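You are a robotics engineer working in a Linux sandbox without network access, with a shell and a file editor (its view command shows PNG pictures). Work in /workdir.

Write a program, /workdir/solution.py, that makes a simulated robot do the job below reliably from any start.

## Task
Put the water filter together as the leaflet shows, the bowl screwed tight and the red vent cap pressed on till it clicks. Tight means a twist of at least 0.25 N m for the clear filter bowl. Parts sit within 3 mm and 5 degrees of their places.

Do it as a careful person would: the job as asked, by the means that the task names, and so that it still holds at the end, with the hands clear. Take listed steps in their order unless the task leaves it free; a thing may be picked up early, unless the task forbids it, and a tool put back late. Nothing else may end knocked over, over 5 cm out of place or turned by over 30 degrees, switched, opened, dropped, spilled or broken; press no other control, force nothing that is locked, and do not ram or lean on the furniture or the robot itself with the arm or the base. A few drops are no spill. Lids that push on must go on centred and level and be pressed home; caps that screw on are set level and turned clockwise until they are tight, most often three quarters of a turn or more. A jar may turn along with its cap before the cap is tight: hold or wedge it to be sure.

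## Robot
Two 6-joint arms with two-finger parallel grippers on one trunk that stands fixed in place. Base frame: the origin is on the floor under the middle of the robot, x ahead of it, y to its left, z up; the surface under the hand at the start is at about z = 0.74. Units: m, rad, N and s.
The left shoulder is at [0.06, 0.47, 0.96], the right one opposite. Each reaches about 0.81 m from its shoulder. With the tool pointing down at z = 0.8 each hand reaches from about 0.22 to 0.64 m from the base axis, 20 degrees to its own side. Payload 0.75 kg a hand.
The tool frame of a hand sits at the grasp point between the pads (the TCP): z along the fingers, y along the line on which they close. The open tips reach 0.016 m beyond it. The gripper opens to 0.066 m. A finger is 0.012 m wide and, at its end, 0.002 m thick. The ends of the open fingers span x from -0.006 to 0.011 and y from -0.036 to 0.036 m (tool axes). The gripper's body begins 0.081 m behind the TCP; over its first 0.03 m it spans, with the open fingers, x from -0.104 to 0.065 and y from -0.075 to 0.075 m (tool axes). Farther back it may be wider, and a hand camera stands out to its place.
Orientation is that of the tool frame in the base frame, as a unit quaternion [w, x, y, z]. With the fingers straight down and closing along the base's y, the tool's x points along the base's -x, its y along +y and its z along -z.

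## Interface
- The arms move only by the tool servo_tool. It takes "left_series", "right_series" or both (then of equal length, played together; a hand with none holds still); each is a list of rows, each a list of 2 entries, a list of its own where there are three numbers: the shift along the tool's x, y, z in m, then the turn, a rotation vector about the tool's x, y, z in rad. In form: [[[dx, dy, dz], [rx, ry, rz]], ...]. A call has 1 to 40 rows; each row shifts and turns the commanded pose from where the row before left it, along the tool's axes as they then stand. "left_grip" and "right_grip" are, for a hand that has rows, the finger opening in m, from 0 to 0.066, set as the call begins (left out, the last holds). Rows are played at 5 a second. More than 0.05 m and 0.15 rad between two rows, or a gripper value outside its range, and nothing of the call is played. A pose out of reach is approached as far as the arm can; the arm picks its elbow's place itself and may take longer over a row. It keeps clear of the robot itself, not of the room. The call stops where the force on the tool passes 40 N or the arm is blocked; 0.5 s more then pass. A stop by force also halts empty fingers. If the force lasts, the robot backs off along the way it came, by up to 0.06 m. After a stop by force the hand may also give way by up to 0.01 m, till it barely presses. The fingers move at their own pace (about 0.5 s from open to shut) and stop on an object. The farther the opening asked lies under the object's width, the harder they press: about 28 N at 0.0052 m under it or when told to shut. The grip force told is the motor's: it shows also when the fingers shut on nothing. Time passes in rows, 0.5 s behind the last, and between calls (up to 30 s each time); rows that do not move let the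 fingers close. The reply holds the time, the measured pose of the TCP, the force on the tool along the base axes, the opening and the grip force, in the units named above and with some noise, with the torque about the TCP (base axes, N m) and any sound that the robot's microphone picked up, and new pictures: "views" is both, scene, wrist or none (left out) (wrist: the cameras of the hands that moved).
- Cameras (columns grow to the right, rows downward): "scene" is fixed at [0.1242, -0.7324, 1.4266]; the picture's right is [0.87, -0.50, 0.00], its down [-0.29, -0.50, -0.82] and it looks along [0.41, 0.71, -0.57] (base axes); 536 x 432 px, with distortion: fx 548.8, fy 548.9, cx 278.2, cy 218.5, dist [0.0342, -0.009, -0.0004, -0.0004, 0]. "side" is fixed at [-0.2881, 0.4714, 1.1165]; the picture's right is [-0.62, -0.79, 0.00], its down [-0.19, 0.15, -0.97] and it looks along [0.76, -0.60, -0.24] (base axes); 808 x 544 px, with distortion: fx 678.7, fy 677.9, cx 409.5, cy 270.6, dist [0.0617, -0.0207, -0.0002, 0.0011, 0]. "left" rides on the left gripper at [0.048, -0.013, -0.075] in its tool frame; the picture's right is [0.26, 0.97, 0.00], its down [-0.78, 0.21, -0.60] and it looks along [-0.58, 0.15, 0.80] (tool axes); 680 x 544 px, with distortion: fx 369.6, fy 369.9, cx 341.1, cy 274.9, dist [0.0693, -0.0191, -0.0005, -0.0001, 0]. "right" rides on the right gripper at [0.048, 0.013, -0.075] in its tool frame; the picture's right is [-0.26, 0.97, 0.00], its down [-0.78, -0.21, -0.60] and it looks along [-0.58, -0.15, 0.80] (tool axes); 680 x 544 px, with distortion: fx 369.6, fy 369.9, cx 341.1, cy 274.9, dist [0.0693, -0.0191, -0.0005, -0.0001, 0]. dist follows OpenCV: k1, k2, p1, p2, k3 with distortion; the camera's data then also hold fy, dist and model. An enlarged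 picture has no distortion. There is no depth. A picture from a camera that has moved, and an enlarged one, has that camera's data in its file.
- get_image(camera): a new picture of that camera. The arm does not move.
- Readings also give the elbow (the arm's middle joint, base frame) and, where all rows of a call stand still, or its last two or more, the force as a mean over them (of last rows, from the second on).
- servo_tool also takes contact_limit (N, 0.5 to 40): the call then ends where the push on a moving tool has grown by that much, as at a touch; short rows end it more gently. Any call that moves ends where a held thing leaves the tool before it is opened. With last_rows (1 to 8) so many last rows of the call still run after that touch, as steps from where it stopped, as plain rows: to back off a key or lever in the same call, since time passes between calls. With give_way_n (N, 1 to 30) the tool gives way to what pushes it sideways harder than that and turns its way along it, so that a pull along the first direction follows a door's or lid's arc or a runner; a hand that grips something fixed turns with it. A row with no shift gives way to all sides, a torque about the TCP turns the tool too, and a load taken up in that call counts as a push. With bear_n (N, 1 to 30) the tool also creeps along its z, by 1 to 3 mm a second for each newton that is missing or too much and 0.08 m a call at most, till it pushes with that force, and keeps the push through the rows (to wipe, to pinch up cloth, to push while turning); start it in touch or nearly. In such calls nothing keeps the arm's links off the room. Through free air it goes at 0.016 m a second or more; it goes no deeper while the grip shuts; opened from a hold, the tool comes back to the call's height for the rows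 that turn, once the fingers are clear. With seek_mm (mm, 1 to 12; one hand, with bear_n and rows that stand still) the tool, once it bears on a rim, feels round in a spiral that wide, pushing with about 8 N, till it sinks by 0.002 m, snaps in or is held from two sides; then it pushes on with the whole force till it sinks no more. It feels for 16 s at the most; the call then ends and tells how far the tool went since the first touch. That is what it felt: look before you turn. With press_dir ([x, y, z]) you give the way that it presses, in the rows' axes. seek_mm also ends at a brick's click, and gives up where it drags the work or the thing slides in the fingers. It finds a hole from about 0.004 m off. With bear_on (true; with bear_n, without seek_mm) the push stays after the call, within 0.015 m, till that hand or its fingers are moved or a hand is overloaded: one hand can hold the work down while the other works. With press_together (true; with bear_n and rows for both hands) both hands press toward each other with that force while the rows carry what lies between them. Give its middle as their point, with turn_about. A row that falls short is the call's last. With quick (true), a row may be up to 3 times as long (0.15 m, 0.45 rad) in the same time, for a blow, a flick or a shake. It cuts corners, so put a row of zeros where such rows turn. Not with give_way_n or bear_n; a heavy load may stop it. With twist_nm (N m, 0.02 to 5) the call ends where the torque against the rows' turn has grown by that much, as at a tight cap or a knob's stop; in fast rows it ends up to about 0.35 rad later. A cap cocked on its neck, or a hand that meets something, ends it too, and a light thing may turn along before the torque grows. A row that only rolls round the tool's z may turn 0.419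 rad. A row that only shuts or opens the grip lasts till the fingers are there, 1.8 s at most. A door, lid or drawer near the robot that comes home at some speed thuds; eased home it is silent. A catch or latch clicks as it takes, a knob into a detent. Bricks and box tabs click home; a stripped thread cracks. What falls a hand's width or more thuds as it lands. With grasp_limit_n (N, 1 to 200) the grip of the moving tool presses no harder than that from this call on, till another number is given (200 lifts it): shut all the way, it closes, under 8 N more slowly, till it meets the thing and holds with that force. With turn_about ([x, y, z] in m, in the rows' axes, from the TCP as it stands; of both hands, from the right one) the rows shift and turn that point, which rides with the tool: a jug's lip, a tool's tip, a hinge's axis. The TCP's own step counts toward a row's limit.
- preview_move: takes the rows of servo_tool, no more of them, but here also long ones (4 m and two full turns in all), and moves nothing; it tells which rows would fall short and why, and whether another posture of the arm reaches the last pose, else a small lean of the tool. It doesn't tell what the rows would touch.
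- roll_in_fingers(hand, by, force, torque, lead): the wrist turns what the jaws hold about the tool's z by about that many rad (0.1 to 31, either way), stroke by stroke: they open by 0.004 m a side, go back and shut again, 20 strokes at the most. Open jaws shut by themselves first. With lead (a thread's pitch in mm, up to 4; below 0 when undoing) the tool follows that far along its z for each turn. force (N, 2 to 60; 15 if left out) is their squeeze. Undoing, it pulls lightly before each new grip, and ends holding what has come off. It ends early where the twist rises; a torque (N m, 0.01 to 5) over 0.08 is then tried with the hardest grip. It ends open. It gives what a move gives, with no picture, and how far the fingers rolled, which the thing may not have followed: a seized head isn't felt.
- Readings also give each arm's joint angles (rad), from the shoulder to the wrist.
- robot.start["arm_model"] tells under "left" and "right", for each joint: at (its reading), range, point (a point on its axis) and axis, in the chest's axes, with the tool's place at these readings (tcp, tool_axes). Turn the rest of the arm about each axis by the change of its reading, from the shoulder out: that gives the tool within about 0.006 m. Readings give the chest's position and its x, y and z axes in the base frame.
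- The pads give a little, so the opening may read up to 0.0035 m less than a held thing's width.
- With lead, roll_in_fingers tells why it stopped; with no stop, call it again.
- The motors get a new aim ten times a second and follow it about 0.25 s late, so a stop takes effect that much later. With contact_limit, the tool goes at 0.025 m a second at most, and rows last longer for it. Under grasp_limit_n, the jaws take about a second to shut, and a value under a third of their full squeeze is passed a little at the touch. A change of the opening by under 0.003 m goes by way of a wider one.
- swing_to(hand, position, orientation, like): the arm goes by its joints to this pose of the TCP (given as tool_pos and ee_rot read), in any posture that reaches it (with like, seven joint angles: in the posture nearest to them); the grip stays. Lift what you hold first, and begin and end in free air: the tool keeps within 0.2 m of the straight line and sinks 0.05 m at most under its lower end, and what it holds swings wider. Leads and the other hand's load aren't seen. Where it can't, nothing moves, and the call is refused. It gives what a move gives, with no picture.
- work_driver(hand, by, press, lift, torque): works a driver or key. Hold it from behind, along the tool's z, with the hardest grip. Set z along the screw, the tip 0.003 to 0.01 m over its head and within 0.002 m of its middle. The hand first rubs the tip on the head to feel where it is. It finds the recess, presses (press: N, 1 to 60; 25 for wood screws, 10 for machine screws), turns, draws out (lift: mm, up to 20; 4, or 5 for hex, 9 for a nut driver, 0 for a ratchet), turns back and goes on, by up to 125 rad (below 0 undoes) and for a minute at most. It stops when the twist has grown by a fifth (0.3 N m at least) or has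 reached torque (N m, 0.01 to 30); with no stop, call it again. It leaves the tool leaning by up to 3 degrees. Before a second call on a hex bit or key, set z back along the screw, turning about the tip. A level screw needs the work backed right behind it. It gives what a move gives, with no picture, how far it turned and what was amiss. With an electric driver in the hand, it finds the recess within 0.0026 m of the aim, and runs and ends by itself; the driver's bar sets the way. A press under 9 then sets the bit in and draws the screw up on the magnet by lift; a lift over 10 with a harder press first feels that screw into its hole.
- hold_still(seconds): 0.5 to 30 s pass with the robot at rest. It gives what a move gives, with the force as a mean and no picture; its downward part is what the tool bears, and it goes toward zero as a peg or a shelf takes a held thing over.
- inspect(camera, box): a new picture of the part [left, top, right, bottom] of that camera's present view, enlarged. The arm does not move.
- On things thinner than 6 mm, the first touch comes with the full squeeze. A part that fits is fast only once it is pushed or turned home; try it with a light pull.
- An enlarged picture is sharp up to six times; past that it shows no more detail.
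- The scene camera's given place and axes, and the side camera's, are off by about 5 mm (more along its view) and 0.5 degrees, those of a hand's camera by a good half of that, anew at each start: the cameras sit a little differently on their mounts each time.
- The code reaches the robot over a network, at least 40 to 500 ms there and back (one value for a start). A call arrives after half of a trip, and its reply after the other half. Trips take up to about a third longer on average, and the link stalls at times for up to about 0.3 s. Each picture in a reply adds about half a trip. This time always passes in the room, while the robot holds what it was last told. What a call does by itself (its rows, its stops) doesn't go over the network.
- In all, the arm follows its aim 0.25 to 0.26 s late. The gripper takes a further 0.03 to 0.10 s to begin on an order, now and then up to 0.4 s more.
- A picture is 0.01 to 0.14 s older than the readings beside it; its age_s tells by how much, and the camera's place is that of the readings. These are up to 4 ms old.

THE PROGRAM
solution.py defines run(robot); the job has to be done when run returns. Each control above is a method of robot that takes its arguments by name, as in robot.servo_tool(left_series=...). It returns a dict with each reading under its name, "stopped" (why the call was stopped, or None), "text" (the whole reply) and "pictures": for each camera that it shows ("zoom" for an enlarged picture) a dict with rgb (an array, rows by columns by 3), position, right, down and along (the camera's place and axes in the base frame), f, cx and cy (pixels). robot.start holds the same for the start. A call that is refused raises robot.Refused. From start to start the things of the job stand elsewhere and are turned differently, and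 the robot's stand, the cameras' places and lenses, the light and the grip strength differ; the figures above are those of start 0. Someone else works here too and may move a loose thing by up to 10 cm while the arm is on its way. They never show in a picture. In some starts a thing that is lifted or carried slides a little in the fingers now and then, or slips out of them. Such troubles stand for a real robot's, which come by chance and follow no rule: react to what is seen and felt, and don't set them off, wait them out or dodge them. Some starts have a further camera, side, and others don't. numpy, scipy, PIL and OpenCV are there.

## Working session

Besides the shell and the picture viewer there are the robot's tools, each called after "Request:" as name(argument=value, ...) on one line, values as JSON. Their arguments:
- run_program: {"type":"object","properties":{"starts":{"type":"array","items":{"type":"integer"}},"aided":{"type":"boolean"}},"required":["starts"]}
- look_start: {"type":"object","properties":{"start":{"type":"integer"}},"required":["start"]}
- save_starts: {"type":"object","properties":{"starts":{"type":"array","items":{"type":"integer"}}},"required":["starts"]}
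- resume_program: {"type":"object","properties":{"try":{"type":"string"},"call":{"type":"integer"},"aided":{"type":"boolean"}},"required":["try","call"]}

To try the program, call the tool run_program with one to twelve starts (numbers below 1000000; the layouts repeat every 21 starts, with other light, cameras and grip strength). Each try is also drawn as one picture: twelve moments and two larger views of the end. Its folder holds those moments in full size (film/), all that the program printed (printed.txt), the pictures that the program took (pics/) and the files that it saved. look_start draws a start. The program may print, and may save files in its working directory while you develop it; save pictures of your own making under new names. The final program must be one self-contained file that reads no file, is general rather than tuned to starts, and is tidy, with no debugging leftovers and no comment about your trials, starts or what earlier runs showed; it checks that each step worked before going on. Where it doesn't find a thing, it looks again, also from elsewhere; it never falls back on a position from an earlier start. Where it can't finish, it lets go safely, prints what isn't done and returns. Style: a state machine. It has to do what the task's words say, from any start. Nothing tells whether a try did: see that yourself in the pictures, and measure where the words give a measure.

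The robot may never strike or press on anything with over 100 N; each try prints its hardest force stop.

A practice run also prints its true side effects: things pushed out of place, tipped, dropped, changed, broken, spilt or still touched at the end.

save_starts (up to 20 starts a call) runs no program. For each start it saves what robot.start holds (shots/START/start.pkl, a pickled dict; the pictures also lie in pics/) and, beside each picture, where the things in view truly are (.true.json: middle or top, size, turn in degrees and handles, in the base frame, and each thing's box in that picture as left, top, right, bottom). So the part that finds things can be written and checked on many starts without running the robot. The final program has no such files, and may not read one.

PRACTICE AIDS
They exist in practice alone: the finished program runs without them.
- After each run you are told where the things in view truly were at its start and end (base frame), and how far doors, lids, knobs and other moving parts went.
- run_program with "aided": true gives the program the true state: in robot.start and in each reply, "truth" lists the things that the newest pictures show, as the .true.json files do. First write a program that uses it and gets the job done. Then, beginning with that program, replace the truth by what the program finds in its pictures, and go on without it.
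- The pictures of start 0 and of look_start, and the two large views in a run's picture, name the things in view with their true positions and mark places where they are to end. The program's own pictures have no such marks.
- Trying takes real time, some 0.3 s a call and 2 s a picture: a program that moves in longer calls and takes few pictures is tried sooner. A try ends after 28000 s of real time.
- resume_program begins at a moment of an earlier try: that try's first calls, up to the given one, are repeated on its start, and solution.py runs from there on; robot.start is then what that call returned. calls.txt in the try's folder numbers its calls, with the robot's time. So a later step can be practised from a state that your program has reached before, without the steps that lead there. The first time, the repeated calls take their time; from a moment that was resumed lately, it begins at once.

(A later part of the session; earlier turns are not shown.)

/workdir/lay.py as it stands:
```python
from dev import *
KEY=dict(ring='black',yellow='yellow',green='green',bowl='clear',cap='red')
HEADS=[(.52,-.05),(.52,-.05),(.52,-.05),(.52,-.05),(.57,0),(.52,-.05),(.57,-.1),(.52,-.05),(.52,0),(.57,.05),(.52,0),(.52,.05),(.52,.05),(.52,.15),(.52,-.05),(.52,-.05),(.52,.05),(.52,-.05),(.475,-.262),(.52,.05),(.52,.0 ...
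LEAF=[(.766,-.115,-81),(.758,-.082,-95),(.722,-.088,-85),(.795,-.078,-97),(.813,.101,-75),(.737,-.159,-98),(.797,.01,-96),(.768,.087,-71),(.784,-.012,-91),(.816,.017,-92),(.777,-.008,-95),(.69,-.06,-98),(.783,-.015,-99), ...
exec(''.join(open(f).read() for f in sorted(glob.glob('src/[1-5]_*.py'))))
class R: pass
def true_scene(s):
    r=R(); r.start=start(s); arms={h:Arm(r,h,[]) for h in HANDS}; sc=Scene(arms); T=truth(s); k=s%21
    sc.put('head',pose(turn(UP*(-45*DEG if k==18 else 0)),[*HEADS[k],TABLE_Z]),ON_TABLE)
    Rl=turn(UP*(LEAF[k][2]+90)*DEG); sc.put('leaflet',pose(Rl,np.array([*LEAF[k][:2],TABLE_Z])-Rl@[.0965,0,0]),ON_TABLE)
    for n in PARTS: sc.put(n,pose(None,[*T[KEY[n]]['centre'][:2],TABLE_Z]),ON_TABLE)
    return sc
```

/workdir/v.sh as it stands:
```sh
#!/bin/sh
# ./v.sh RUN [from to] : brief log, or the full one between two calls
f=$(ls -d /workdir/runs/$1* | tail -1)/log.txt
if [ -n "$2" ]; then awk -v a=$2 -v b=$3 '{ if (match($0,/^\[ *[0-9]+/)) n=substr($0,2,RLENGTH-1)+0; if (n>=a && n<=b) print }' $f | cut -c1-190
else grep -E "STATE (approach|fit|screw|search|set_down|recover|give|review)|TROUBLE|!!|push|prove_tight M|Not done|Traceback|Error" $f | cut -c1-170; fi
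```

```bash
cd /workdir; ./v.sh 056_start400016 60 100; ls runs/056_start400016/*.pkl; ls runs/056_start400016/pics | sed -n 1,200p | tr '\n' ' '
```

```text
[ 63 134.8]      obs head scene ok sup 0.85 n 39 sur 0.2 d(mm) [ 0.1 -0.   0.1] rot 0.0
[ 63 134.8]      obs head right ok sup 0.84 n 59 sur 0.7 d(mm) [-0.1 -0.2 -0.3] rot 0.0
[ 63 134.8]      obs head left ok sup 0.98 n 168 sur 1.1 d(mm) [ 0.2 -0.   0.2] rot 0.1
[ 63 134.8]      obs head side ok sup 0.83 n 60 sur 0.2 d(mm) [ 0.  -0.   0.2] rot 0.0
[ 63 134.8]      obs yellow scene NO sup 1.00 n 12 sur 0.1 d(mm) [ 0.   0.1 -0.1] rot 0.0
[ 63 134.8]      obs yellow right ok sup 0.97 n 37 sur 0.3 d(mm) [-0.1 -0.1 -0.1] rot 0.0
[ 63 134.8]      obs yellow left ok sup 1.00 n 26 sur 0.7 d(mm) [ 0.2  0.3 -0.1] rot 0.0
[ 63 134.8]      obs yellow side NO sup 0.50 n 19 sur 0.2 d(mm) [-0.1  0.1  0.1] rot 0.0
[ 63 134.8]      obs green scene ok sup 1.00 n 30 sur 0.2 d(mm) [-0.2  0.  -0.1] rot 0.0
[ 63 134.8]      obs green side ok sup 1.00 n 32 sur 0.3 d(mm) [-0.1 -0.1 -0.2] rot 0.0
[ 63 134.8]      obs bowl scene ok sup 0.57 n 47 sur 0.3 d(mm) [-0.2 -0.1  0.2] rot 0.0
[ 63 134.8]      obs bowl right ok sup 0.79 n 132 sur 0.7 d(mm) [-0.1  0.1  0.2] rot 0.0
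[ 63 134.8]      obs bowl side ok sup 0.92 n 115 sur 0.2 d(mm) [-0.1  0.1  0. ] rot 0.0
[ 63 134.8]      obs cap scene ok sup 1.00 n 30 sur 0.6 d(mm) [0.1 0.6 0. ] rot 0.0
[ 63 134.8]      obs cap right ok sup 1.00 n 22 sur 0.1 d(mm) [-0.1 -0.  -0.1] rot 0.0
[ 63 134.8]      obs cap side ok sup 1.00 n 30 sur 0.3 d(mm) [-0.2  0.2  0.1] rot 0.0
[ 63 134.8]   >> yellow est [452.4 -58.  764. ] tilt 0.0 foot-head [-72.7 -60.3  -0.1] | true(63) [447. -60. 764.] tilt 0 yaw -61.0
[ 63 134.8]   >> green est [367.4 -13.1 756. ] tilt 0.0 foot-head [-157.7  -15.4   -0. ] | true(63) [362. -15. 756.] tilt 0 yaw 44.0
[ 63 134.8]   >> bowl est [ 346.2 -215.7  799.3] tilt 0.0 foot-head [-178.9 -217.9    0. ] | true(63) [ 341. -217.  799.] tilt 0 yaw -121.0
[ 63 134.8]   >> cap est [559.8 155.1 748.5] tilt 0.0 foot-head [ 34.7 152.8  -0.1] | true(63) [555. 153. 748.] tilt 0 yaw 141.0
[ 63 134.8] missing [] cpu 0.9
[ 63 134.8] STATE choose None None 
[ 63 134.8] cpu 3.3
[ 63 134.8] STATE approach yellow right cost 0.6 lean 35 side 1 az 23 45 spot False
[ 64 143.1]    mv left to [ 330.  330. 1000.] err [0.3 0.8 1.1] deg [-0.1 -0.1  0. ] b [0. 0. 0.] F [ 2 -1  1] M [-0.07  0.14 -0.02] op 17.6/0
[ 64 143.1]    travel left q [-0.3  -0.34  2.16 -0.32  1.08  0.87] op 17.6 cpu 0.1
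[ 66 148.3]    mv right to [421. -72. 822.] err [-1.6  0.6 -0.2] deg [0.4 0.2 0.2] b [0. 0. 0.] F [-3 -4 -1] M [ 0.2  -0.04  0.19] op 65.9/0
[ 66 148.3]    travel right q [ 0.97  0.56  1.74 -0.85  0.41  1.22] op 65.9 cpu 0.1
[ 67 149.1]      obs head right ok sup 0.89 n 142 sur 1.7 d(mm) [-5.   2.1  1.1] rot 0.5
[ 67 149.1]      obs yellow right ok sup 1.00 n 134 sur 0.8 d(mm) [-0.9  0.3 -0.1] rot 0.1
[ 68 152.3]    mv right to [436. -65. 798.] err [-0.8  0.   0.1] deg [0.2 0.2 0.1] b [0. 0. 0.] F [-3 -5 -1] M [ 0.21 -0.06  0.2 ] op 65.9/0
[ 69 153.1]      obs head right ok sup 0.85 n 139 sur 0.6 d(mm) [-0.1  0.2  0.1] rot 0.0
[ 69 153.1]      obs yellow right ok sup 0.97 n 151 sur 0.7 d(mm) [ 0.1  0.1 -0.1] rot 0.0
[ 70 156.2]    mv right to [452. -58. 773.] err [-1.3  0.3 -0.3] deg [-0.1  0.4  0.1] b [ 0.4 -0.  -0. ] F [-4 -6  0] M [ 0.24 -0.02  0.21] op 65.9/0
[ 70 156.2]   >> yellow est [451.4 -57.8 764. ] tilt 0.0 foot-head [-73.5 -60.1  -0.1] | true(70) [447. -60. 764.] tilt 0 yaw -61.0
[ 70 156.2] STATE lift yellow right 
[ 72 159.7]    mv right to [451. -57. 803.] err [-0.9 -0.1 -2.2] deg [-0.2  0.3  0.1] b [ 0.9 -0.2  0.1] F [ 2  6 -4] M [-0.21  0.11 -0.23] op 43.2/22
[ 73 160.5]      obs head right ok sup 0.95 n 123 sur 0.8 d(mm) [-0.1  0.1  0.2] rot 0.1
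[ 73 160.5]      obs yellow right ok sup 0.96 n 132 sur 1.1 d(mm) [-0.5  1.  -0.3] rot 0.8
[ 73 160.5]   >> yellow est [450.4 -56.9 791.5] tilt 1.2 foot-head [-74.9 -59.3  27.5] | true(73) [445. -59. 792.] tilt 0 yaw -61.0
[ 73 160.5] STATE carry yellow right 
[ 74 163.3]    !! servo_tool ['stopped in row 9 (right hand): the held thing left the tool; the commanded pose is now the measured one']
[ 74 163.3]    mv right to [475. -48. 924.] err [-41.2 -43.7  -5.5] deg [-0.7  0.1 -0.7] b [0. 0. 0.] F [-6 -7  1] M [ 0.    0.12 -0.11] op 0.0/17
[ 74 163.3] TROUBLE in carry the right hand was stopped on its way (stopped in row 9 (right hand): the held thing left the tool; the commanded pose is now the measured one)
[ 74 163.3] PRINT Setback: the right hand was stopped on its way (stopped in row 9 (right hand): the held thing left the tool; the commanded pose is now the measured one).
[ 74 163.3] STATE recover yellow right 
[ 76 166.8]    mv right to [435. -90. 950.] err [2.1 6.3 9.8] deg [ 1.1 -1.3  0.4] b [0. 0. 0.] F [5 6 0] M [ 0.06  0.08 -0.02] op 65.9/0
[ 78 170.9]    mv right to [ 330. -330. 1000.] err [ 1.1 -0.2  0.6] deg [-0.1 -0.4  0.2] b [0. 0. 0.] F [2 2 1] M [-0.13 -0.02  0.03] op 65.9/0
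[ 78 170.9]    travel right q [ 0.37 -0.36  2.17  0.2   1.05 -0.77] op 65.9 cpu 0.1
[ 78 170.9] STATE review yellow right 
[ 82 170.9]      obs head right* ok sup 0.84 n 193 sur 0.5 d(mm) [ 0.1 -0.2 -0. ] rot 0.0
[ 82 170.9]      obs head left* ok sup 0.85 n 197 sur 1.3 d(mm) [0.6 0.5 0.3] rot 0.0
[ 82 170.9]      obs head side* ok sup 0.80 n 181 sur 1.1 d(mm) [ 0.1 -0.6  0.1] rot 0.1
[ 82 170.9]    recognise yellow False cpu 4.0
[ 82 170.9] STATE survey yellow right 
[ 86 177.7]      obs head right ok sup 0.85 n 62 sur 0.9 d(mm) [ 0.1 -0.3 -0.3] rot 0.0
[ 86 177.7]      obs head left ok sup 0.87 n 65 sur 0.4 d(mm) [-0.   0.1 -0.2] rot 0.0
[ 86 177.7]      obs head side ok sup 0.82 n 60 sur 0.2 d(mm) [-0.1  0.1  0.1] rot 0.0
[ 86 177.7]    recognise yellow True cpu 1.2
[ 86 177.7]      obs yellow right ok sup 0.97 n 34 sur 0.2 d(mm) [ 0.1  0.  -0.1] rot 0.1
[ 86 177.7]      obs yellow left ok sup 1.00 n 33 sur 0.1 d(mm) [ 0.1 -0.  -0. ] rot 0.1
[ 86 177.7]      obs yellow side ok sup 0.76 n 26 sur 0.2 d(mm) [-0.1  0.1  0.1] rot 0.1
[ 86 177.7]      obs yellow right ok sup 0.97 n 34 sur 0.2 d(mm) [ 0.1  0.  -0.1] rot 0.1
[ 86 177.7]      obs yellow left ok sup 0.97 n 32 sur 0.1 d(mm) [ 0.1 -0.1 -0. ] rot 0.1
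[ 86 177.7]      obs yellow side ok sup 0.76 n 26 sur 0.4 d(mm) [-0.3  0.1  0.2] rot 0.0
[ 86 177.7]      obs green scene NO sup 0.00 n 0 sur 0.0 d(mm) [0. 0. 0.] rot 0.0
[ 86 177.7]      obs green side ok sup 1.00 n 32 sur 0.3 d(mm) [-0.2 -0.  -0.2] rot 0.0
[ 86 177.7]      obs bowl scene ok sup 0.57 n 46 sur 0.3 d(mm) [-0.1 -0.1  0.2] rot 0.0
[ 86 177.7]      obs bowl right ok sup 0.78 n 128 sur 0.6 d(mm) [ 0.  -0.2  0. ] rot 0.0
[ 86 177.7]      obs bowl side ok sup 0.92 n 113 sur 0.2 d(mm) [0.  0.1 0.1] rot 0.0
[ 86 177.7]      obs cap right ok sup 1.00 n 30 sur 0.6 d(mm) [ 0.3 -0.2 -0.2] rot 0.0
[ 86 177.7]      obs cap left ok sup 1.00 n 30 sur 0.6 d(mm) [-0.   0.3 -0.2] rot 0.0
[ 86 177.7]      obs cap side ok sup 1.00 n 30 sur 0.2 d(mm) [-0.1  0.1  0.1] rot 0.0
[ 86 177.7]   >> yellow est [447.6 -15.6 761.3] tilt 89.8 foot-head [-74.3 -41.2  21.1] | true(86) [442. -17. 762.] tilt 90 yaw 7.0
[ 86 177.7]   >> green est [367.1 -13.7 756. ] tilt 0.0 foot-head [-157.7  -15.4   -0.1] | true(86) [362. -15. 756.] tilt 0 yaw 44.0
[ 86 177.7]   >> bowl est [ 345.9 -216.1  799.3] tilt 0.0 foot-head [-178.9 -217.8   -0. ] | true(86) [ 341. -217.  799.] tilt 0 yaw -121.0
[ 86 177.7]   >> cap est [559.4 154.4 748.5] tilt 0.0 foot-head [ 34.6 152.7  -0.1] | true(86) [555. 153. 748.] tilt 0 yaw 141.0
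[ 86 177.7] missing [] cpu 3.0
[ 86 177.7] STATE choose None None 
[ 86 177.7] cpu 0.0
[ 86 177.7] STATE examine_fallen None None 
[ 90 177.7]    recognise yellow True cpu 4.6
[ 90 177.7]      obs yellow right* ok sup 1.00 n 215 sur 0.9 d(mm) [-0.2  0.3 -0.2] rot 0.1
[ 90 177.7]      obs yellow left* ok sup 0.96 n 193 sur 1.8 d(mm) [ 0.4 -0.8  0.8] rot 0.2
[ 90 177.7]      obs yellow side* ok sup 0.77 n 155 sur 0.7 d(mm) [-0.1  0.2 -0.3] rot 0.1
[ 90 177.7]      obs yellow right* ok sup 1.00 n 215 sur 0.9 d(mm) [-0.2  0.3 -0.2] rot 0.1
[ 90 177.7]      obs yellow left* ok sup 0.96 n 193 sur 1.8 d(mm) [ 0.4 -0.8  0.8] rot 0.2
[ 90 177.7]      obs yellow side* ok sup 0.77 n 155 sur 0.7 d(mm) [-0.1  0.2 -0.3] rot 0.1
[ 90 177.7] TROUBLE in examine_fallen no hand can get at the yellow softener cartridge where it has come to rest
[ 90 177.7] PRINT Setback: no hand can get at the yellow softener cartridge where it has come to rest.
[ 90 177.7] STATE recover None None 
[ 90 177.7] STATE survey None None 
[ 94 191.9]      obs head right ok sup 0.88 n 64 sur 0.8 d(mm) [ 0.1 -0.3 -0.3] rot 0.0
[ 94 191.9]      obs head left ok sup 0.87 n 65 sur 0.4 d(mm) [-0.1 -0.2  0. ] rot 0.0
[ 94 191.9]      obs head side ok sup 0.90 n 60 sur 0.1 d(mm) [-0.   0.1  0.1] rot 0.0
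[ 94 191.9]      obs yellow right ok sup 0.97 n 34 sur 0.5 d(mm) [ 0.3 -0.1 -0.1] rot 1.0
[ 94 191.9]      obs yellow left ok sup 0.97 n 32 sur 0.4 d(mm) [ 0.4 -0.3  0.4] rot 0.2
[ 94 191.9]      obs yellow side ok sup 0.76 n 26 sur 0.4 d(mm) [-0.2  0.1  0.2] rot 0.2
[ 94 191.9]      obs green side ok sup 1.00 n 32 sur 0.2 d(mm) [-0.1 -0.  -0.1] rot 0.0
[ 94 191.9]      obs bowl scene ok sup 0.59 n 50 sur 0.3 d(mm) [-0.  -0.2  0.1] rot 0.0
[ 94 191.9]      obs bowl right ok sup 0.79 n 131 sur 0.5 d(mm) [ 0.  -0.2  0.1] rot 0.0
[ 94 191.9]      obs bowl side ok sup 0.92 n 111 sur 0.3 d(mm) [0.1 0.1 0.1] rot 0.0
[ 94 191.9]      obs cap right ok sup 1.00 n 30 sur 0.6 d(mm) [ 0.3 -0.2 -0.2] rot 0.0
[ 94 191.9]      obs cap left ok sup 1.00 n 30 sur 0.3 d(mm) [-0.   0.1 -0.1] rot 0.0
[ 94 191.9]      obs cap side ok sup 1.00 n 30 sur 0.2 d(mm) [-0.1  0.1  0.1] rot 0.0
[ 94 191.9]   >> yellow est [445.4 -16.1 761.6] tilt 90.6 foot-head [-74.6 -41.4  21.8] | true(94) [442. -17. 762.] tilt 90 yaw 7.0
[ 94 191.9]   >> green est [365.1 -14.  756. ] tilt 0.0 foot-head [-157.7  -15.4   -0.1] | true(94) [362. -15. 756.] tilt 0 yaw 44.0
[ 94 191.9]   >> bowl est [ 343.9 -216.3  799.3] tilt 0.0 foot-head [-178.9 -217.7    0. ] | true(94) [ 341. -217.  799.] tilt 0 yaw -121.0
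[ 94 191.9]   >> cap est [557.4 153.9 748.5] tilt 0.0 foot-head [ 34.6 152.5  -0.1] | true(94) [555. 153. 748.] tilt 0 yaw 141.0
[ 94 191.9] missing [] cpu 0.9
[ 94 191.9] STATE choose None None 
[ 94 191.9] cpu 0.0
[ 94 191.9] STATE examine_fallen None None 
[ 98 191.9]    recognise yellow True cpu 4.6
[ 98 191.9]      obs yellow right* ok sup 1.00 n 215 sur 0.8 d(mm) [-0.2  0.3 -0.1] rot 0.1
[ 98 191.9]      obs yellow left* ok sup 0.95 n 192 sur 1.6 d(mm) [ 0.3 -0.7  0.7] rot 0.2
[ 98 191.9]      obs yellow side* ok sup 0.77 n 155 sur 0.6 d(mm) [-0.1  0.2 -0.2] rot 0.1
[ 98 191.9]      obs yellow right* ok sup 1.00 n 215 sur 0.8 d(mm) [-0.2  0.3 -0.1] rot 0.1
[ 98 191.9]      obs yellow left* ok sup 0.95 n 192 sur 1.6 d(mm) [ 0.3 -0.7  0.7] rot 0.2
[ 98 191.9]      obs yellow side* ok sup 0.77 n 155 sur 0.6 d(mm) [-0.1  0.2 -0.2] rot 0.1
[ 98 191.9] TROUBLE in examine_fallen no hand can get at the yellow softener cartridge where it has come to rest
[ 98 191.9] PRINT Setback: no hand can get at the yellow softener cartridge where it has come to rest.
[ 98 191.9] STATE recover None None 
[ 98 191.9] STATE survey None None 
runs/056_start400016/keep_000_begin.pkl
runs/056_start400016/keep_006_approach.pkl
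runs/056_start400016/keep_006_choose.pkl
runs/056_start400016/keep_009_recover.pkl
runs/056_start400016/keep_013_survey.pkl
runs/056_start400016/keep_017_approach.pkl
runs/056_start400016/keep_017_choose.pkl
runs/056_start400016/keep_022_lift.pkl
runs/056_start400016/keep_025_carry.pkl
runs/056_start400016/keep_031_fit_ring.pkl
runs/056_start400016/keep_057_check.pkl
runs/056_start400016/keep_059_survey.pkl
runs/056_start400016/keep_059_tick_off.pkl
runs/056_start400016/keep_063_approach.pkl
runs/056_start400016/keep_063_choose.pkl
runs/056_start400016/keep_070_lift.pkl
runs/056_start400016/keep_073_carry.pkl
runs/056_start400016/keep_074_recover.pkl
runs/056_start400016/keep_078_review.pkl
runs/056_start400016/keep_082_survey.pkl
runs/056_start400016/keep_086_choose.pkl
runs/056_start400016/keep_086_examine_fallen.pkl
runs/056_start400016/keep_090_recover.pkl
runs/056_start400016/keep_090_survey.pkl
runs/056_start400016/keep_094_choose.pkl
runs/056_start400016/keep_094_examine_fallen.pkl
runs/056_start400016/keep_098_recover.pkl
runs/056_start400016/keep_098_survey.pkl
runs/056_start400016/keep_102_choose.pkl
runs/056_start400016/keep_102_examine_fallen.pkl
runs/056_start400016/keep_106_recover.pkl
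runs/056_start400016/keep_106_survey.pkl
runs/056_start400016/keep_110_choose.pkl
runs/056_start400016/keep_110_examine_fallen.pkl
runs/056_start400016/keep_114_recover.pkl
runs/056_start400016/keep_114_survey.pkl
runs/056_start400016/keep_118_choose.pkl
runs/056_start400016/keep_118_examine_fallen.pkl
runs/056_start400016/keep_122_recover.pkl
runs/056_start400016/keep_122_survey.pkl
runs/056_start400016/keep_126_choose.pkl
runs/056_start400016/keep_126_examine_fallen.pkl
runs/056_start400016/keep_130_recover.pkl
runs/056_start400016/keep_130_survey.pkl
runs/056_start400016/keep_134_choose.pkl
runs/056_start400016/keep_134_examine_fallen.pkl
runs/056_start400016/keep_138_recover.pkl
runs/056_start400016/keep_138_survey.pkl
runs/056_start400016/keep_142_choose.pkl
runs/056_start400016/keep_142_examine_fallen.pkl
runs/056_start400016/keep_146_recover.pkl
runs/056_start400016/keep_146_survey.pkl
runs/056_start400016/keep_150_choose.pkl
runs/056_start400016/keep_150_examine_fallen.pkl
runs/056_start400016/keep_154_recover.pkl
runs/056_start400016/keep_154_survey.pkl
runs/056_start400016/keep_158_choose.pkl
runs/056_start400016/keep_158_examine_fallen.pkl
runs/056_start400016/keep_162_recover.pkl
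runs/056_start400016/keep_162_survey.pkl
runs/056_start400016/keep_166_choose.pkl
runs/056_start400016/keep_166_examine_fallen.pkl
runs/056_start400016/keep_170_recover.pkl
runs/056_start400016/keep_170_survey.pkl
runs/056_start400016/keep_174_choose.pkl
runs/056_start400016/keep_174_examine_fallen.pkl
runs/056_start400016/keep_178_give_up.pkl
runs/056_start400016/log.pkl
000_left.json 000_left.png 000_right.json 000_right.png 000_scene.json 000_scene.png 000_side.json 000_side.png 006_left.json 006_left.png 007_right.json 007_right.png 011_left.json 011_left.png 018_scene.json 018_scene.png 019_right.json 019_right.png 020_left.json 020_left.png 021_side.json 021_side.png 024_left.json 024_left.png 026_left.json 026_left.png 031_left.json 031_left.png 034_left.json 034_left.png 035_zoom.json 035_zoom.png 038_left.json 038_left.png 039_zoom.json 039_zoom.png 042_left.json 042_left.png 043_zoom.json 043_zoom.png 048_left.json 048_left.png 049_zoom.json 049_zoom.png 052_left.json 052_left.png 053_zoom.json 053_zoom.png 055_left.json 055_left.png 056_zoom.json 056_zoom.png 059_left.json 059_left.png 060_zoom.json 060_zoom.png 063_left.json 063_left.png 064_zoom.json 064_zoom.png 066_left.json 066_left.png 067_zoom.json 067_zoom.png 072_left.json 072_left.png 073_zoom.json 073_zoom.png 074_scene.json 074_scene.png 075_right.json 075_right.png 076_left.json 076_left.png 077_side.json 077_side.png 082_right.json 082_right.png 085_right.json 085_right.png 089_right.json 089_right.png 097_zoom.json 097_zoom.png 098_zoom.json 098_zoom.png 099_zoom.json 099_zoom.png 100_zoom.json 100_zoom.png 101_scene.json 101_scene.png 102_right.json 102_right.png 103_left.json 103_left.png 104_side.json 104_side.png 105_zoom.json 105_zoom.png 106_zoom.json 106_zoom.png 107_zoom.json 107_zoom.png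 108_zoom.json 108_zoom.png 109_scene.json 109_scene.png 110_right.json 110_right.png 111_left.json 111_left.png 112_side.json 112_side.png 113_zoom.json 113_zoom.png 114_zoom.json 114_zoom.png 115_zoom.json 115_zoom.png 116_zoom.json 116_zoom.png 117_scene.json 117_scene.png 118_right.json 118_right.png 119_left.json 119_left.png 120_side.json 120_side.png 121_zoom.json 121_zoom.png 122_zoom.json 122_zoom.png 123_zoom.json 123_zoom.png 124_zoom.json 124_zoom.png 125_scene.json 125_scene.png 126_right.json 126_right.png 127_left.json 127_left.png 128_side.json 128_side.png 129_zoom.json 129_zoom.png 130_zoom.json 130_zoom.png 131_zoom.json 131_zoom.png 132_zoom.json 132_zoom.png 133_scene.json 133_scene.png 134_right.json 134_right.png 135_left.json 135_left.png 136_side.json 136_side.png 137_zoom.json 137_zoom.png 138_zoom.json 138_zoom.png 139_zoom.json 139_zoom.png 140_zoom.json 140_zoom.png 141_scene.json 141_scene.png 142_right.json 142_right.png 143_left.json 143_left.png 144_side.json 144_side.png 145_zoom.json 145_zoom.png 146_zoom.json 146_zoom.png 147_zoom.json 147_zoom.png 148_zoom.json 148_zoom.png 149_scene.json 149_scene.png 150_right.json 150_right.png 151_left.json 151_left.png 152_side.json 152_side.png 153_zoom.json 153_zoom.png 154_zoom.json 154_zoom.png 155_zoom.json 155_zoom.png 
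```

View /workdir/runs/056_start400016/film.png

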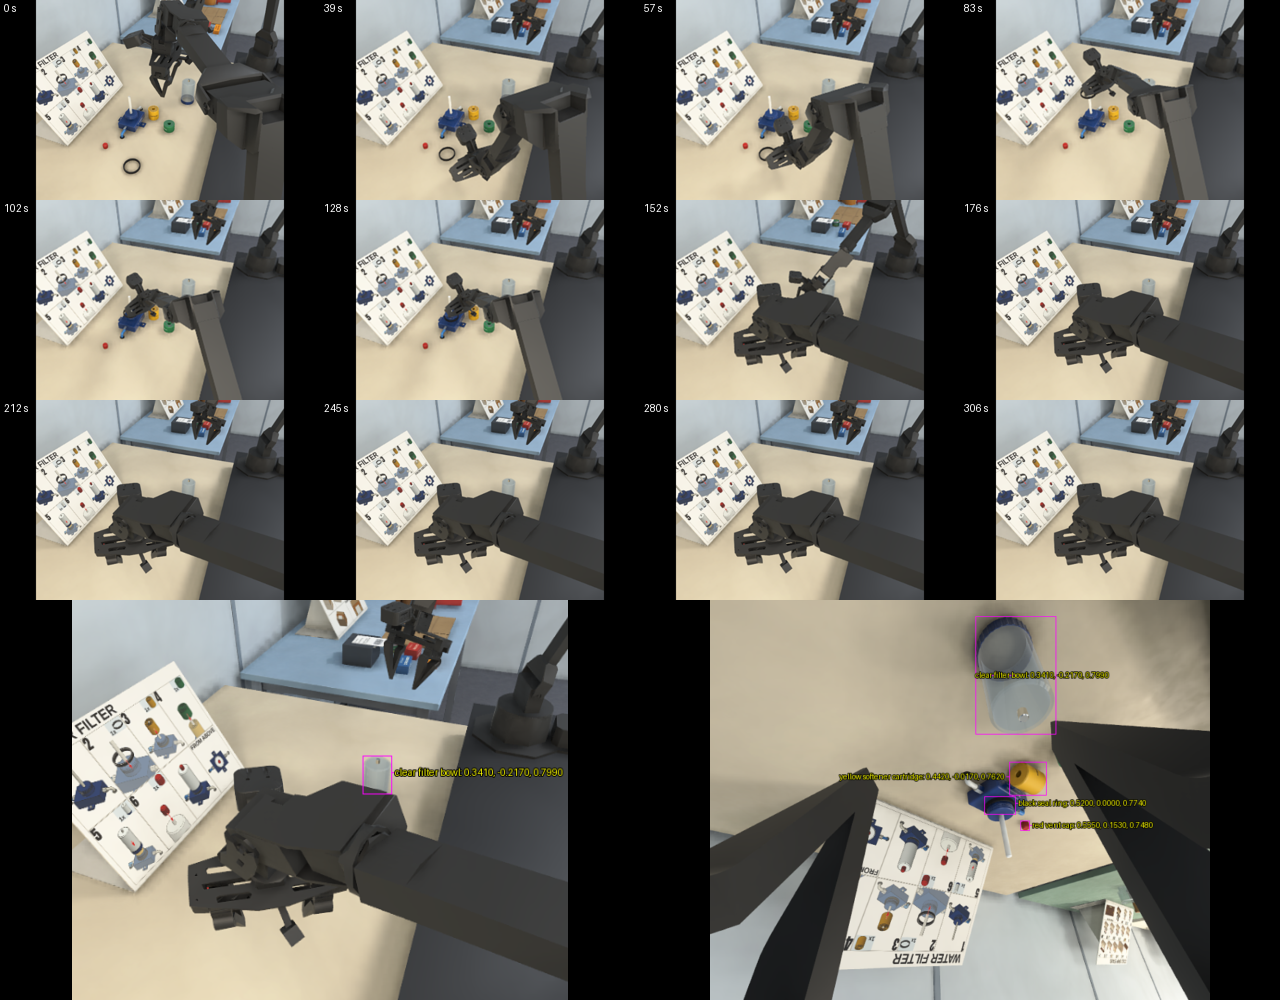

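```bash
cd /workdir && (time OMP_NUM_THREADS=1 timeout 550 python3 t32.py) 2>&1 | tail -45; cat t31.py | head -40
```

```text
13 cap [ 105. -137.] up base -1000.0 narrow -1000.0 roll -1000.0 shove   1.7 (2 ways) 2s
14 green [253. 206.] up base -1000.0 narrow -1000.0 roll -1000.0 shove -1000.0 (0 ways) 2s
14 green [168. 164.] up base -1000.0 narrow -1000.0 roll  -0.6 shove   7.7 (10 ways) 2s
13 cap [ 30. -80.] up base  -1.6 narrow  -3.3 roll   1.4 shove   1.7 (1 ways) 4s
7 cap [31. 75.] up base  -1.8 narrow  -1.0 roll   4.9 shove   1.5 (1 ways) 3s
13 cap [ 128. -109.] up base -1000.0 narrow -1000.0 roll -1000.0 shove -21.6 (0 ways) 1s
14 green [226. 161.] up base -1000.0 narrow -1000.0 roll -1000.0 shove -1000.0 (0 ways) 2s
13 cap [ 33. -89.] up base  -1.6 narrow  -3.0 roll   1.6 shove   5.7 (4 ways) 4s
13 cap [  95. -105.] up base  -2.7 narrow  -2.7 roll  -1.9 shove -11.4 (0 ways) 3s
19 green [91. 26.] up base  -1.5 narrow   0.9 roll  11.0 shove   7.3 (6 ways) 3s
6 green [ 83. -41.] up base  -5.0 narrow  -2.2 roll   8.1 shove  -3.5 (0 ways) 2s
6 green [ 2. 71.] up base  -2.6 narrow  -2.6 roll   1.3 shove  -3.1 (0 ways) 2s
10 cap [-29. -75.] lying base  -2.2 narrow   1.1 roll   7.9 shove   1.6 (5 ways) 2s
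4 green [101. -85.] lying base -1000.0 narrow -1000.0 roll  16.0 shove  11.8 (11 ways) 2s
5 cap [23. 84.] lying base  -4.0 narrow  -2.2 roll  10.6 shove   2.5 (1 ways) 2s
18 green [-60. -56.] lying base  -3.5 narrow  -2.9 roll  10.8 shove  13.6 (5 ways) 4s
19 green [ 78. 125.] lying base -1000.0 narrow  22.6 roll  16.0 shove  13.8 (16 ways) 3s
4 cap [-34. -99.] lying base -1000.0 narrow  -1.0 roll  14.6 shove   9.3 (11 ways) 2s
15 green [ 21. -90.] lying base  -1.2 narrow   4.8 roll  13.4 shove   1.2 (1 ways) 2s
17 cap [-81.  -7.] lying base  -0.4 narrow   6.3 roll  16.0 shove   9.8 (11 ways) 4s
19 green [  37. -112.] lying base   0.1 narrow   5.8 roll  16.0 shove  13.8 (9 ways) 3s
15 bowl [-18.  69.] lying base  -4.2 narrow  -1.6 roll   7.2 shove  13.8 (8 ways) 6s
10 ring [144. -32.] up base -1000.0 narrow -1000.0 roll -1000.0 shove -1000.0 (0 ways) 2s
14 bowl [-77.  61.] lying base   0.2 narrow   8.0 roll  16.0 shove  14.9 (5 ways) 3s
9 ring [ 94. -17.] up base -1000.0 narrow -1000.0 roll -1000.0 shove -11.8 (0 ways) 2s
10 green [ 36. -99.] lying base -1000.0 narrow -1000.0 roll  16.0 shove   9.8 (8 ways) 2s
19 cap [-17. -76.] lying base  -4.8 narrow   3.3 roll   7.3 shove   2.3 (2 ways) 3s
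12 yellow [48. 65.] lying base  -4.4 narrow  -1.0 roll   9.9 shove   3.0 (2 ways) 2s
9 cap [66.  8.] lying base -1000.0 narrow -1000.0 roll  -8.5 shove  -7.2 (0 ways) 1s
6 ring [63. 25.] up base  -8.6 narrow  -7.9 roll  -3.1 shove  -6.6 (0 ways) 4s
11 cap [  -1. -122.] lying base -13.2 narrow  -6.8 roll  16.0 shove   9.3 (14 ways) 4s
14 cap [ 48. -29.] up base  -5.7 narrow  -5.4 roll  -3.2 shove  -5.9 (0 ways) 3s
6 yellow [66. 10.] up base -10.2 narrow  -9.8 roll  -9.5 shove   1.3 (1 ways) 4s
14 cap [43. 13.] lying base -13.9 narrow -12.0 roll  -9.8 shove  -8.2 (0 ways) 2s
12 yellow [-66. -33.] lying base  -1.2 narrow   4.7 roll  16.0 shove  12.3 (6 ways) 3s
15 green [64. -1.] up base -10.7 narrow  -8.6 roll  -6.1 shove   4.9 (1 ways) 3s
7 yellow [137. 140.] up base  -1.7 narrow   3.0 roll   5.6 shove   3.2 (1 ways) 2s
10 yellow [-33.  78.] lying base  -1.1 narrow  -0.6 roll  14.5 shove  11.0 (2 ways) 2s

real	1m40.959s
user	1m40.292s
sys	0m0.400s
# hard fallen places near the head (no hold found) -> tmp/fall<seed>.pkl
from lay import *
import sys,time
rng=np.random.default_rng(int(sys.argv[1])); hard=[]; n=0
for k in range(int(sys.argv[2])):
    s=int(rng.choice([i for i in range(21) if i not in (0,2)])); name=PARTS[rng.integers(5)]; sc=true_scene(s)
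    for o in PARTS[:PARTS.index(name)]: sc.put(o,pose(None,SEATS[o]*UP),ON_HEAD,'head')
    for o in PARTS[PARTS.index(name)+1:]: sc.forget(o)
    H=sc.pose_of('head'); oth=np.vstack([apply(sc.pose_of(o),skin(o)) for o in sc.anchors if o!=name])
    while True:
        d=np.array([rng.normal(-.04,.07),rng.normal(0,.08),0]); p=apply(H,d); tip=0 if name=='ring' else rng.choice([0,90,90,180]); az=rng.uniform(-np.pi,np.pi)
        f=resting(name,p,az,tip*DEG); pts=apply(f,skin(name))
        if stands_free(sc,name,p) and (abs(d[0])>.04 or abs(d[1])>.052) and np.linalg.norm(pts[::3,None]-oth,axis=2).min()>.003 and not (name=='ring' and np.hypot(d[0],abs(d[1])-.075)<.035): break
    sc.put(name,f,ON_TABLE); n+=1
    c=table_holds(sc,name,range(-60,61,10))[0][3]
    if c==np.inf: print(s,name,np.round(d[:2]/MM),tip,round(az/DEG),flush=True); hard.append((s,name,f))
print(n,len(hard)); pickle.dump(hard,open('tmp/fall%s.pkl'%sys.argv[1],'wb'))
```

```bash
cd /workdir && sed -n 95,249p src/1_base.py
```

```text
    return pose(rotation, point - rotation @ point)


def shifted(frame, shift):
    return pose(frame[:3, :3], frame[:3, 3] + shift)


def inverse(frame):
    return pose(frame[:3, :3].T, -frame[:3, :3].T @ frame[:3, 3])


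def apply(frame, points):
    return points @ frame[:3, :3].T + frame[:3, 3]


def tilt_of(frame):
    return float(np.arccos(np.clip(frame[2, 2], -1.0, 1.0)))


def lathe(profile, count=60):
    """Points of a round body, from (radius, height) pairs in mm."""
    angle = np.linspace(0, 2 * np.pi, count, endpoint=False)
    return MM * np.concatenate([np.column_stack([r * np.cos(angle), r * np.sin(angle), np.full(count, z)])
                                for r, z in profile])


def block(size, middle, radius=0.0):
    """Points of a box with rounded edges, from sizes in mm."""
    ball = np.zeros((1, 3))
    if radius:
        ball = radius * lathe([(np.cos(e), np.sin(e)) for e in np.linspace(-1.5, 1.5, 7)], 12)
    signs = np.array([[x, y, z] for x in (-1, 1) for y in (-1, 1) for z in (-1, 1)])
    corners = MM * (signs * (np.array(size) / 2 - radius) + middle)
    return (corners[:, None] + ball).reshape(-1, 3)


# ---------------------------------------------------------------- shapes

class Piece:
    """A convex piece of a thing. Its colour lies inside its outline, or outside if it is a hole."""

    def __init__(self, points, colour=None, hole=False, solid=True):
        self.points, self.colour, self.hole = points, colour, hole
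        self.planes = None
        if solid and not hole:
            self.planes = np.unique(ConvexHull(points).equations.round(7), axis=0)

    def hides(self, eye, points):
        """Whether the piece lies between the eye and each point, all in its own frame."""
        start = self.planes[:, :3] @ eye + self.planes[:, 3] + 0.4 * MM
        rate = (points - eye) @ self.planes[:, :3].T
        crossing = -start / np.where(np.abs(rate) < 1e-12, 1e-12, rate)
        enters = np.where(rate < 0, crossing, 0.0).max(1)
        leaves = np.where(rate >= 0, crossing, 1.0).min(1)
        return enters < np.minimum(leaves, 1.0)


@dataclass
class Shape:
    """A thing that stands on its origin, with z up its axis."""
    title: str
    colour: str
    radius: float
    height: float
    pieces: list


def cartridge(title, colour, height):
    profile = [(20.75, 0), (22, 1.25), (22, height - 1.25), (20.75, height)]
    return Shape(title, colour, 22 * MM, height * MM, [Piece(lathe(profile), colour)])


def finger(side, opening, whole):
    """The tip of a finger in the tool frame, or all of it."""
    sections = [(16.5, -1.6, 8.4, 0.0, 1.7), (-12.0, -11.3, 14.8, 2.5, 11.8)]
    if whole:
        sections += [(-47.0, -26.0, 26.0, 2.5, 27.0), (-70.0, -24.0, 24.0, 2.5, 29.0)]
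    return MM * np.array([[x, side * (opening / MM / 2 + y), z] for z, x0, x1, y0, y1 in sections
                          for x in (x0, x1) for y in (y0, y1)])


BLOCK_TOP = 29.4 * MM
NECK_TOP = 52.6 * MM
TUBE_TOP = 136.7 * MM
BOWL_TOP = 146.9 * MM
PIPE_FOOT = 86 * MM
LEAFLET_WIDTH, LEAFLET_LEAN = 0.42, 0.152

SHAPES = {
    "head": Shape("filter head", "blue", 62 * MM, TUBE_TOP, [
        Piece(block((74.4, 99.3, 29.4), (0, 0, 14.7), 3.6), "blue"),
        Piece(lathe([(24.8, 29.4), (25.25, 40), (25.25, 50.4), (23.5, 52.6)]), "blue"),
        Piece(lathe([(5.03, 52.6), (5.03, 135.1), (3.4, 136.7)], 36), "white"),
        Piece(block((122, 24, 4), (0, 0, 2))),
        Piece(block((14, 186, 16), (0, 0, 13)))]),
    "ring": Shape("black seal ring", "black", 29.5 * MM, 8 * MM, [
        Piece(lathe([(29.2, 0), (29.46, 0.3), (29.46, 7.6), (29.2, 7.9)]), "black", solid=False),
        Piece(lathe([(25.76, 0.4)]), "black", hole=True),
        Piece(lathe([(25.76, 7.5)]), "black", hole=True)]),
    "yellow": cartridge("yellow softener cartridge", "yellow", 48),
    "green": cartridge("green carbon cartridge", "green", 32),
    "bowl": Shape("clear filter bowl", "blue", 29.3 * MM, 118.5 * MM, [
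        Piece(lathe([(29.7, 0), (30.05, 1), (30.05, 14), (29.7, 15.1)]), "blue"),
        Piece(lathe([(29.2, 15.1)]), "blue", hole=True),
        Piece(lathe([(29.2, 15.1), (29.2, 105.8), (26.6, 108.4)]), "glass"),
        Piece(lathe([(4.2, 108.4), (4.2, 117.8), (3.5, 118.5)], 36), "steel")]),
    "cap": Shape("red vent cap", "red", 9.2 * MM, 17 * MM, [
        Piece(lathe([(8.7, 0), (9.2, 2.5), (9.2, 12.5), (8.7, 14.5), (7.4, 16.9)], 48), "red")]),
    "leaflet": Shape("leaflet", "white", 0.21, 0.265, [
        Piece(MM * np.array([[x, y, z] for y in (-210, 210) for x, z in ((0, 0), (4, 0), (152, 265), (156, 265))]))]),
}
PARTS = ("ring", "yellow", "green", "bowl", "cap")

# On the head, the bowl's blue collar cannot be told from the blue neck: only glass and stud count there.
BOWL_ON_HEAD = [Piece(lathe([(30, 0), (30, 25)]))] + SHAPES["bowl"].pieces[2:]


@lru_cache(maxsize=None)
def skin(name):
    """Points all over the surface of a thing."""
    def wall(radius, low, high):
        return lathe([(radius, z) for z in np.linspace(low, high, 2 + int((high - low) / 9))], 8 + int(radius / 1.6))

    def grid(x, y, z):
        return MM * np.stack(np.meshgrid(x, y, z), -1).reshape(-1, 3)

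    shape = SHAPES[name]
    if name == "leaflet":
        points = grid([0], np.linspace(-210, 210, 22), np.linspace(0, 265, 14))
        return points + points[:, 2:] * [LEAFLET_LEAN / shape.height, 0, 0]
    if name == "head":
        return np.vstack([grid(np.linspace(-37, 37, 13), np.linspace(-50, 50, 17), [14, 29]), wall(25, 38, 53),
                          wall(16, 53, 53), wall(5, 53, 137), grid([-60, -50, 50, 60], [-11, 0, 11], [5]),
                          grid([-6, 0, 6], [-91, -82, -73, -64, -55, 55, 64, 73, 82, 91], [12, 23])])
    if name == "bowl":
        return np.vstack([wall(29.6, 0, 108), wall(16, 108, 108), wall(4, 112, 118)])
    return wall(shape.radius / MM, 0, shape.height / MM)


def middle_of(name, frame):
    return apply(frame, SHAPES[name].height / 2 * UP)


def resting(name, place, azimuth=0.0, tip=0.0):
    """The pose of a part that rests on a level with its middle over a place, tipped toward an azimuth."""
    shape = SHAPES[name]
    rotation = about_z(azimuth) @ about_y(tip)
    rise = shape.radius * abs(np.sin(tip)) + shape.height / 2 * abs(np.cos(tip))
    return pose(rotation, place + rise * UP - shape.height / 2 * rotation[:, 2])


def let_down(name, frame):
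    """The pose in which a part would rest on the table below a pose: on its foot, its side or its top."""
    x, y, _ = middle_of(name, frame)
    return resting(name, [x, y, TABLE_Z], azimuth_of(frame[:3, 2]), round(tilt_of(frame) / (90 * DEG)) * 90 * DEG)
```

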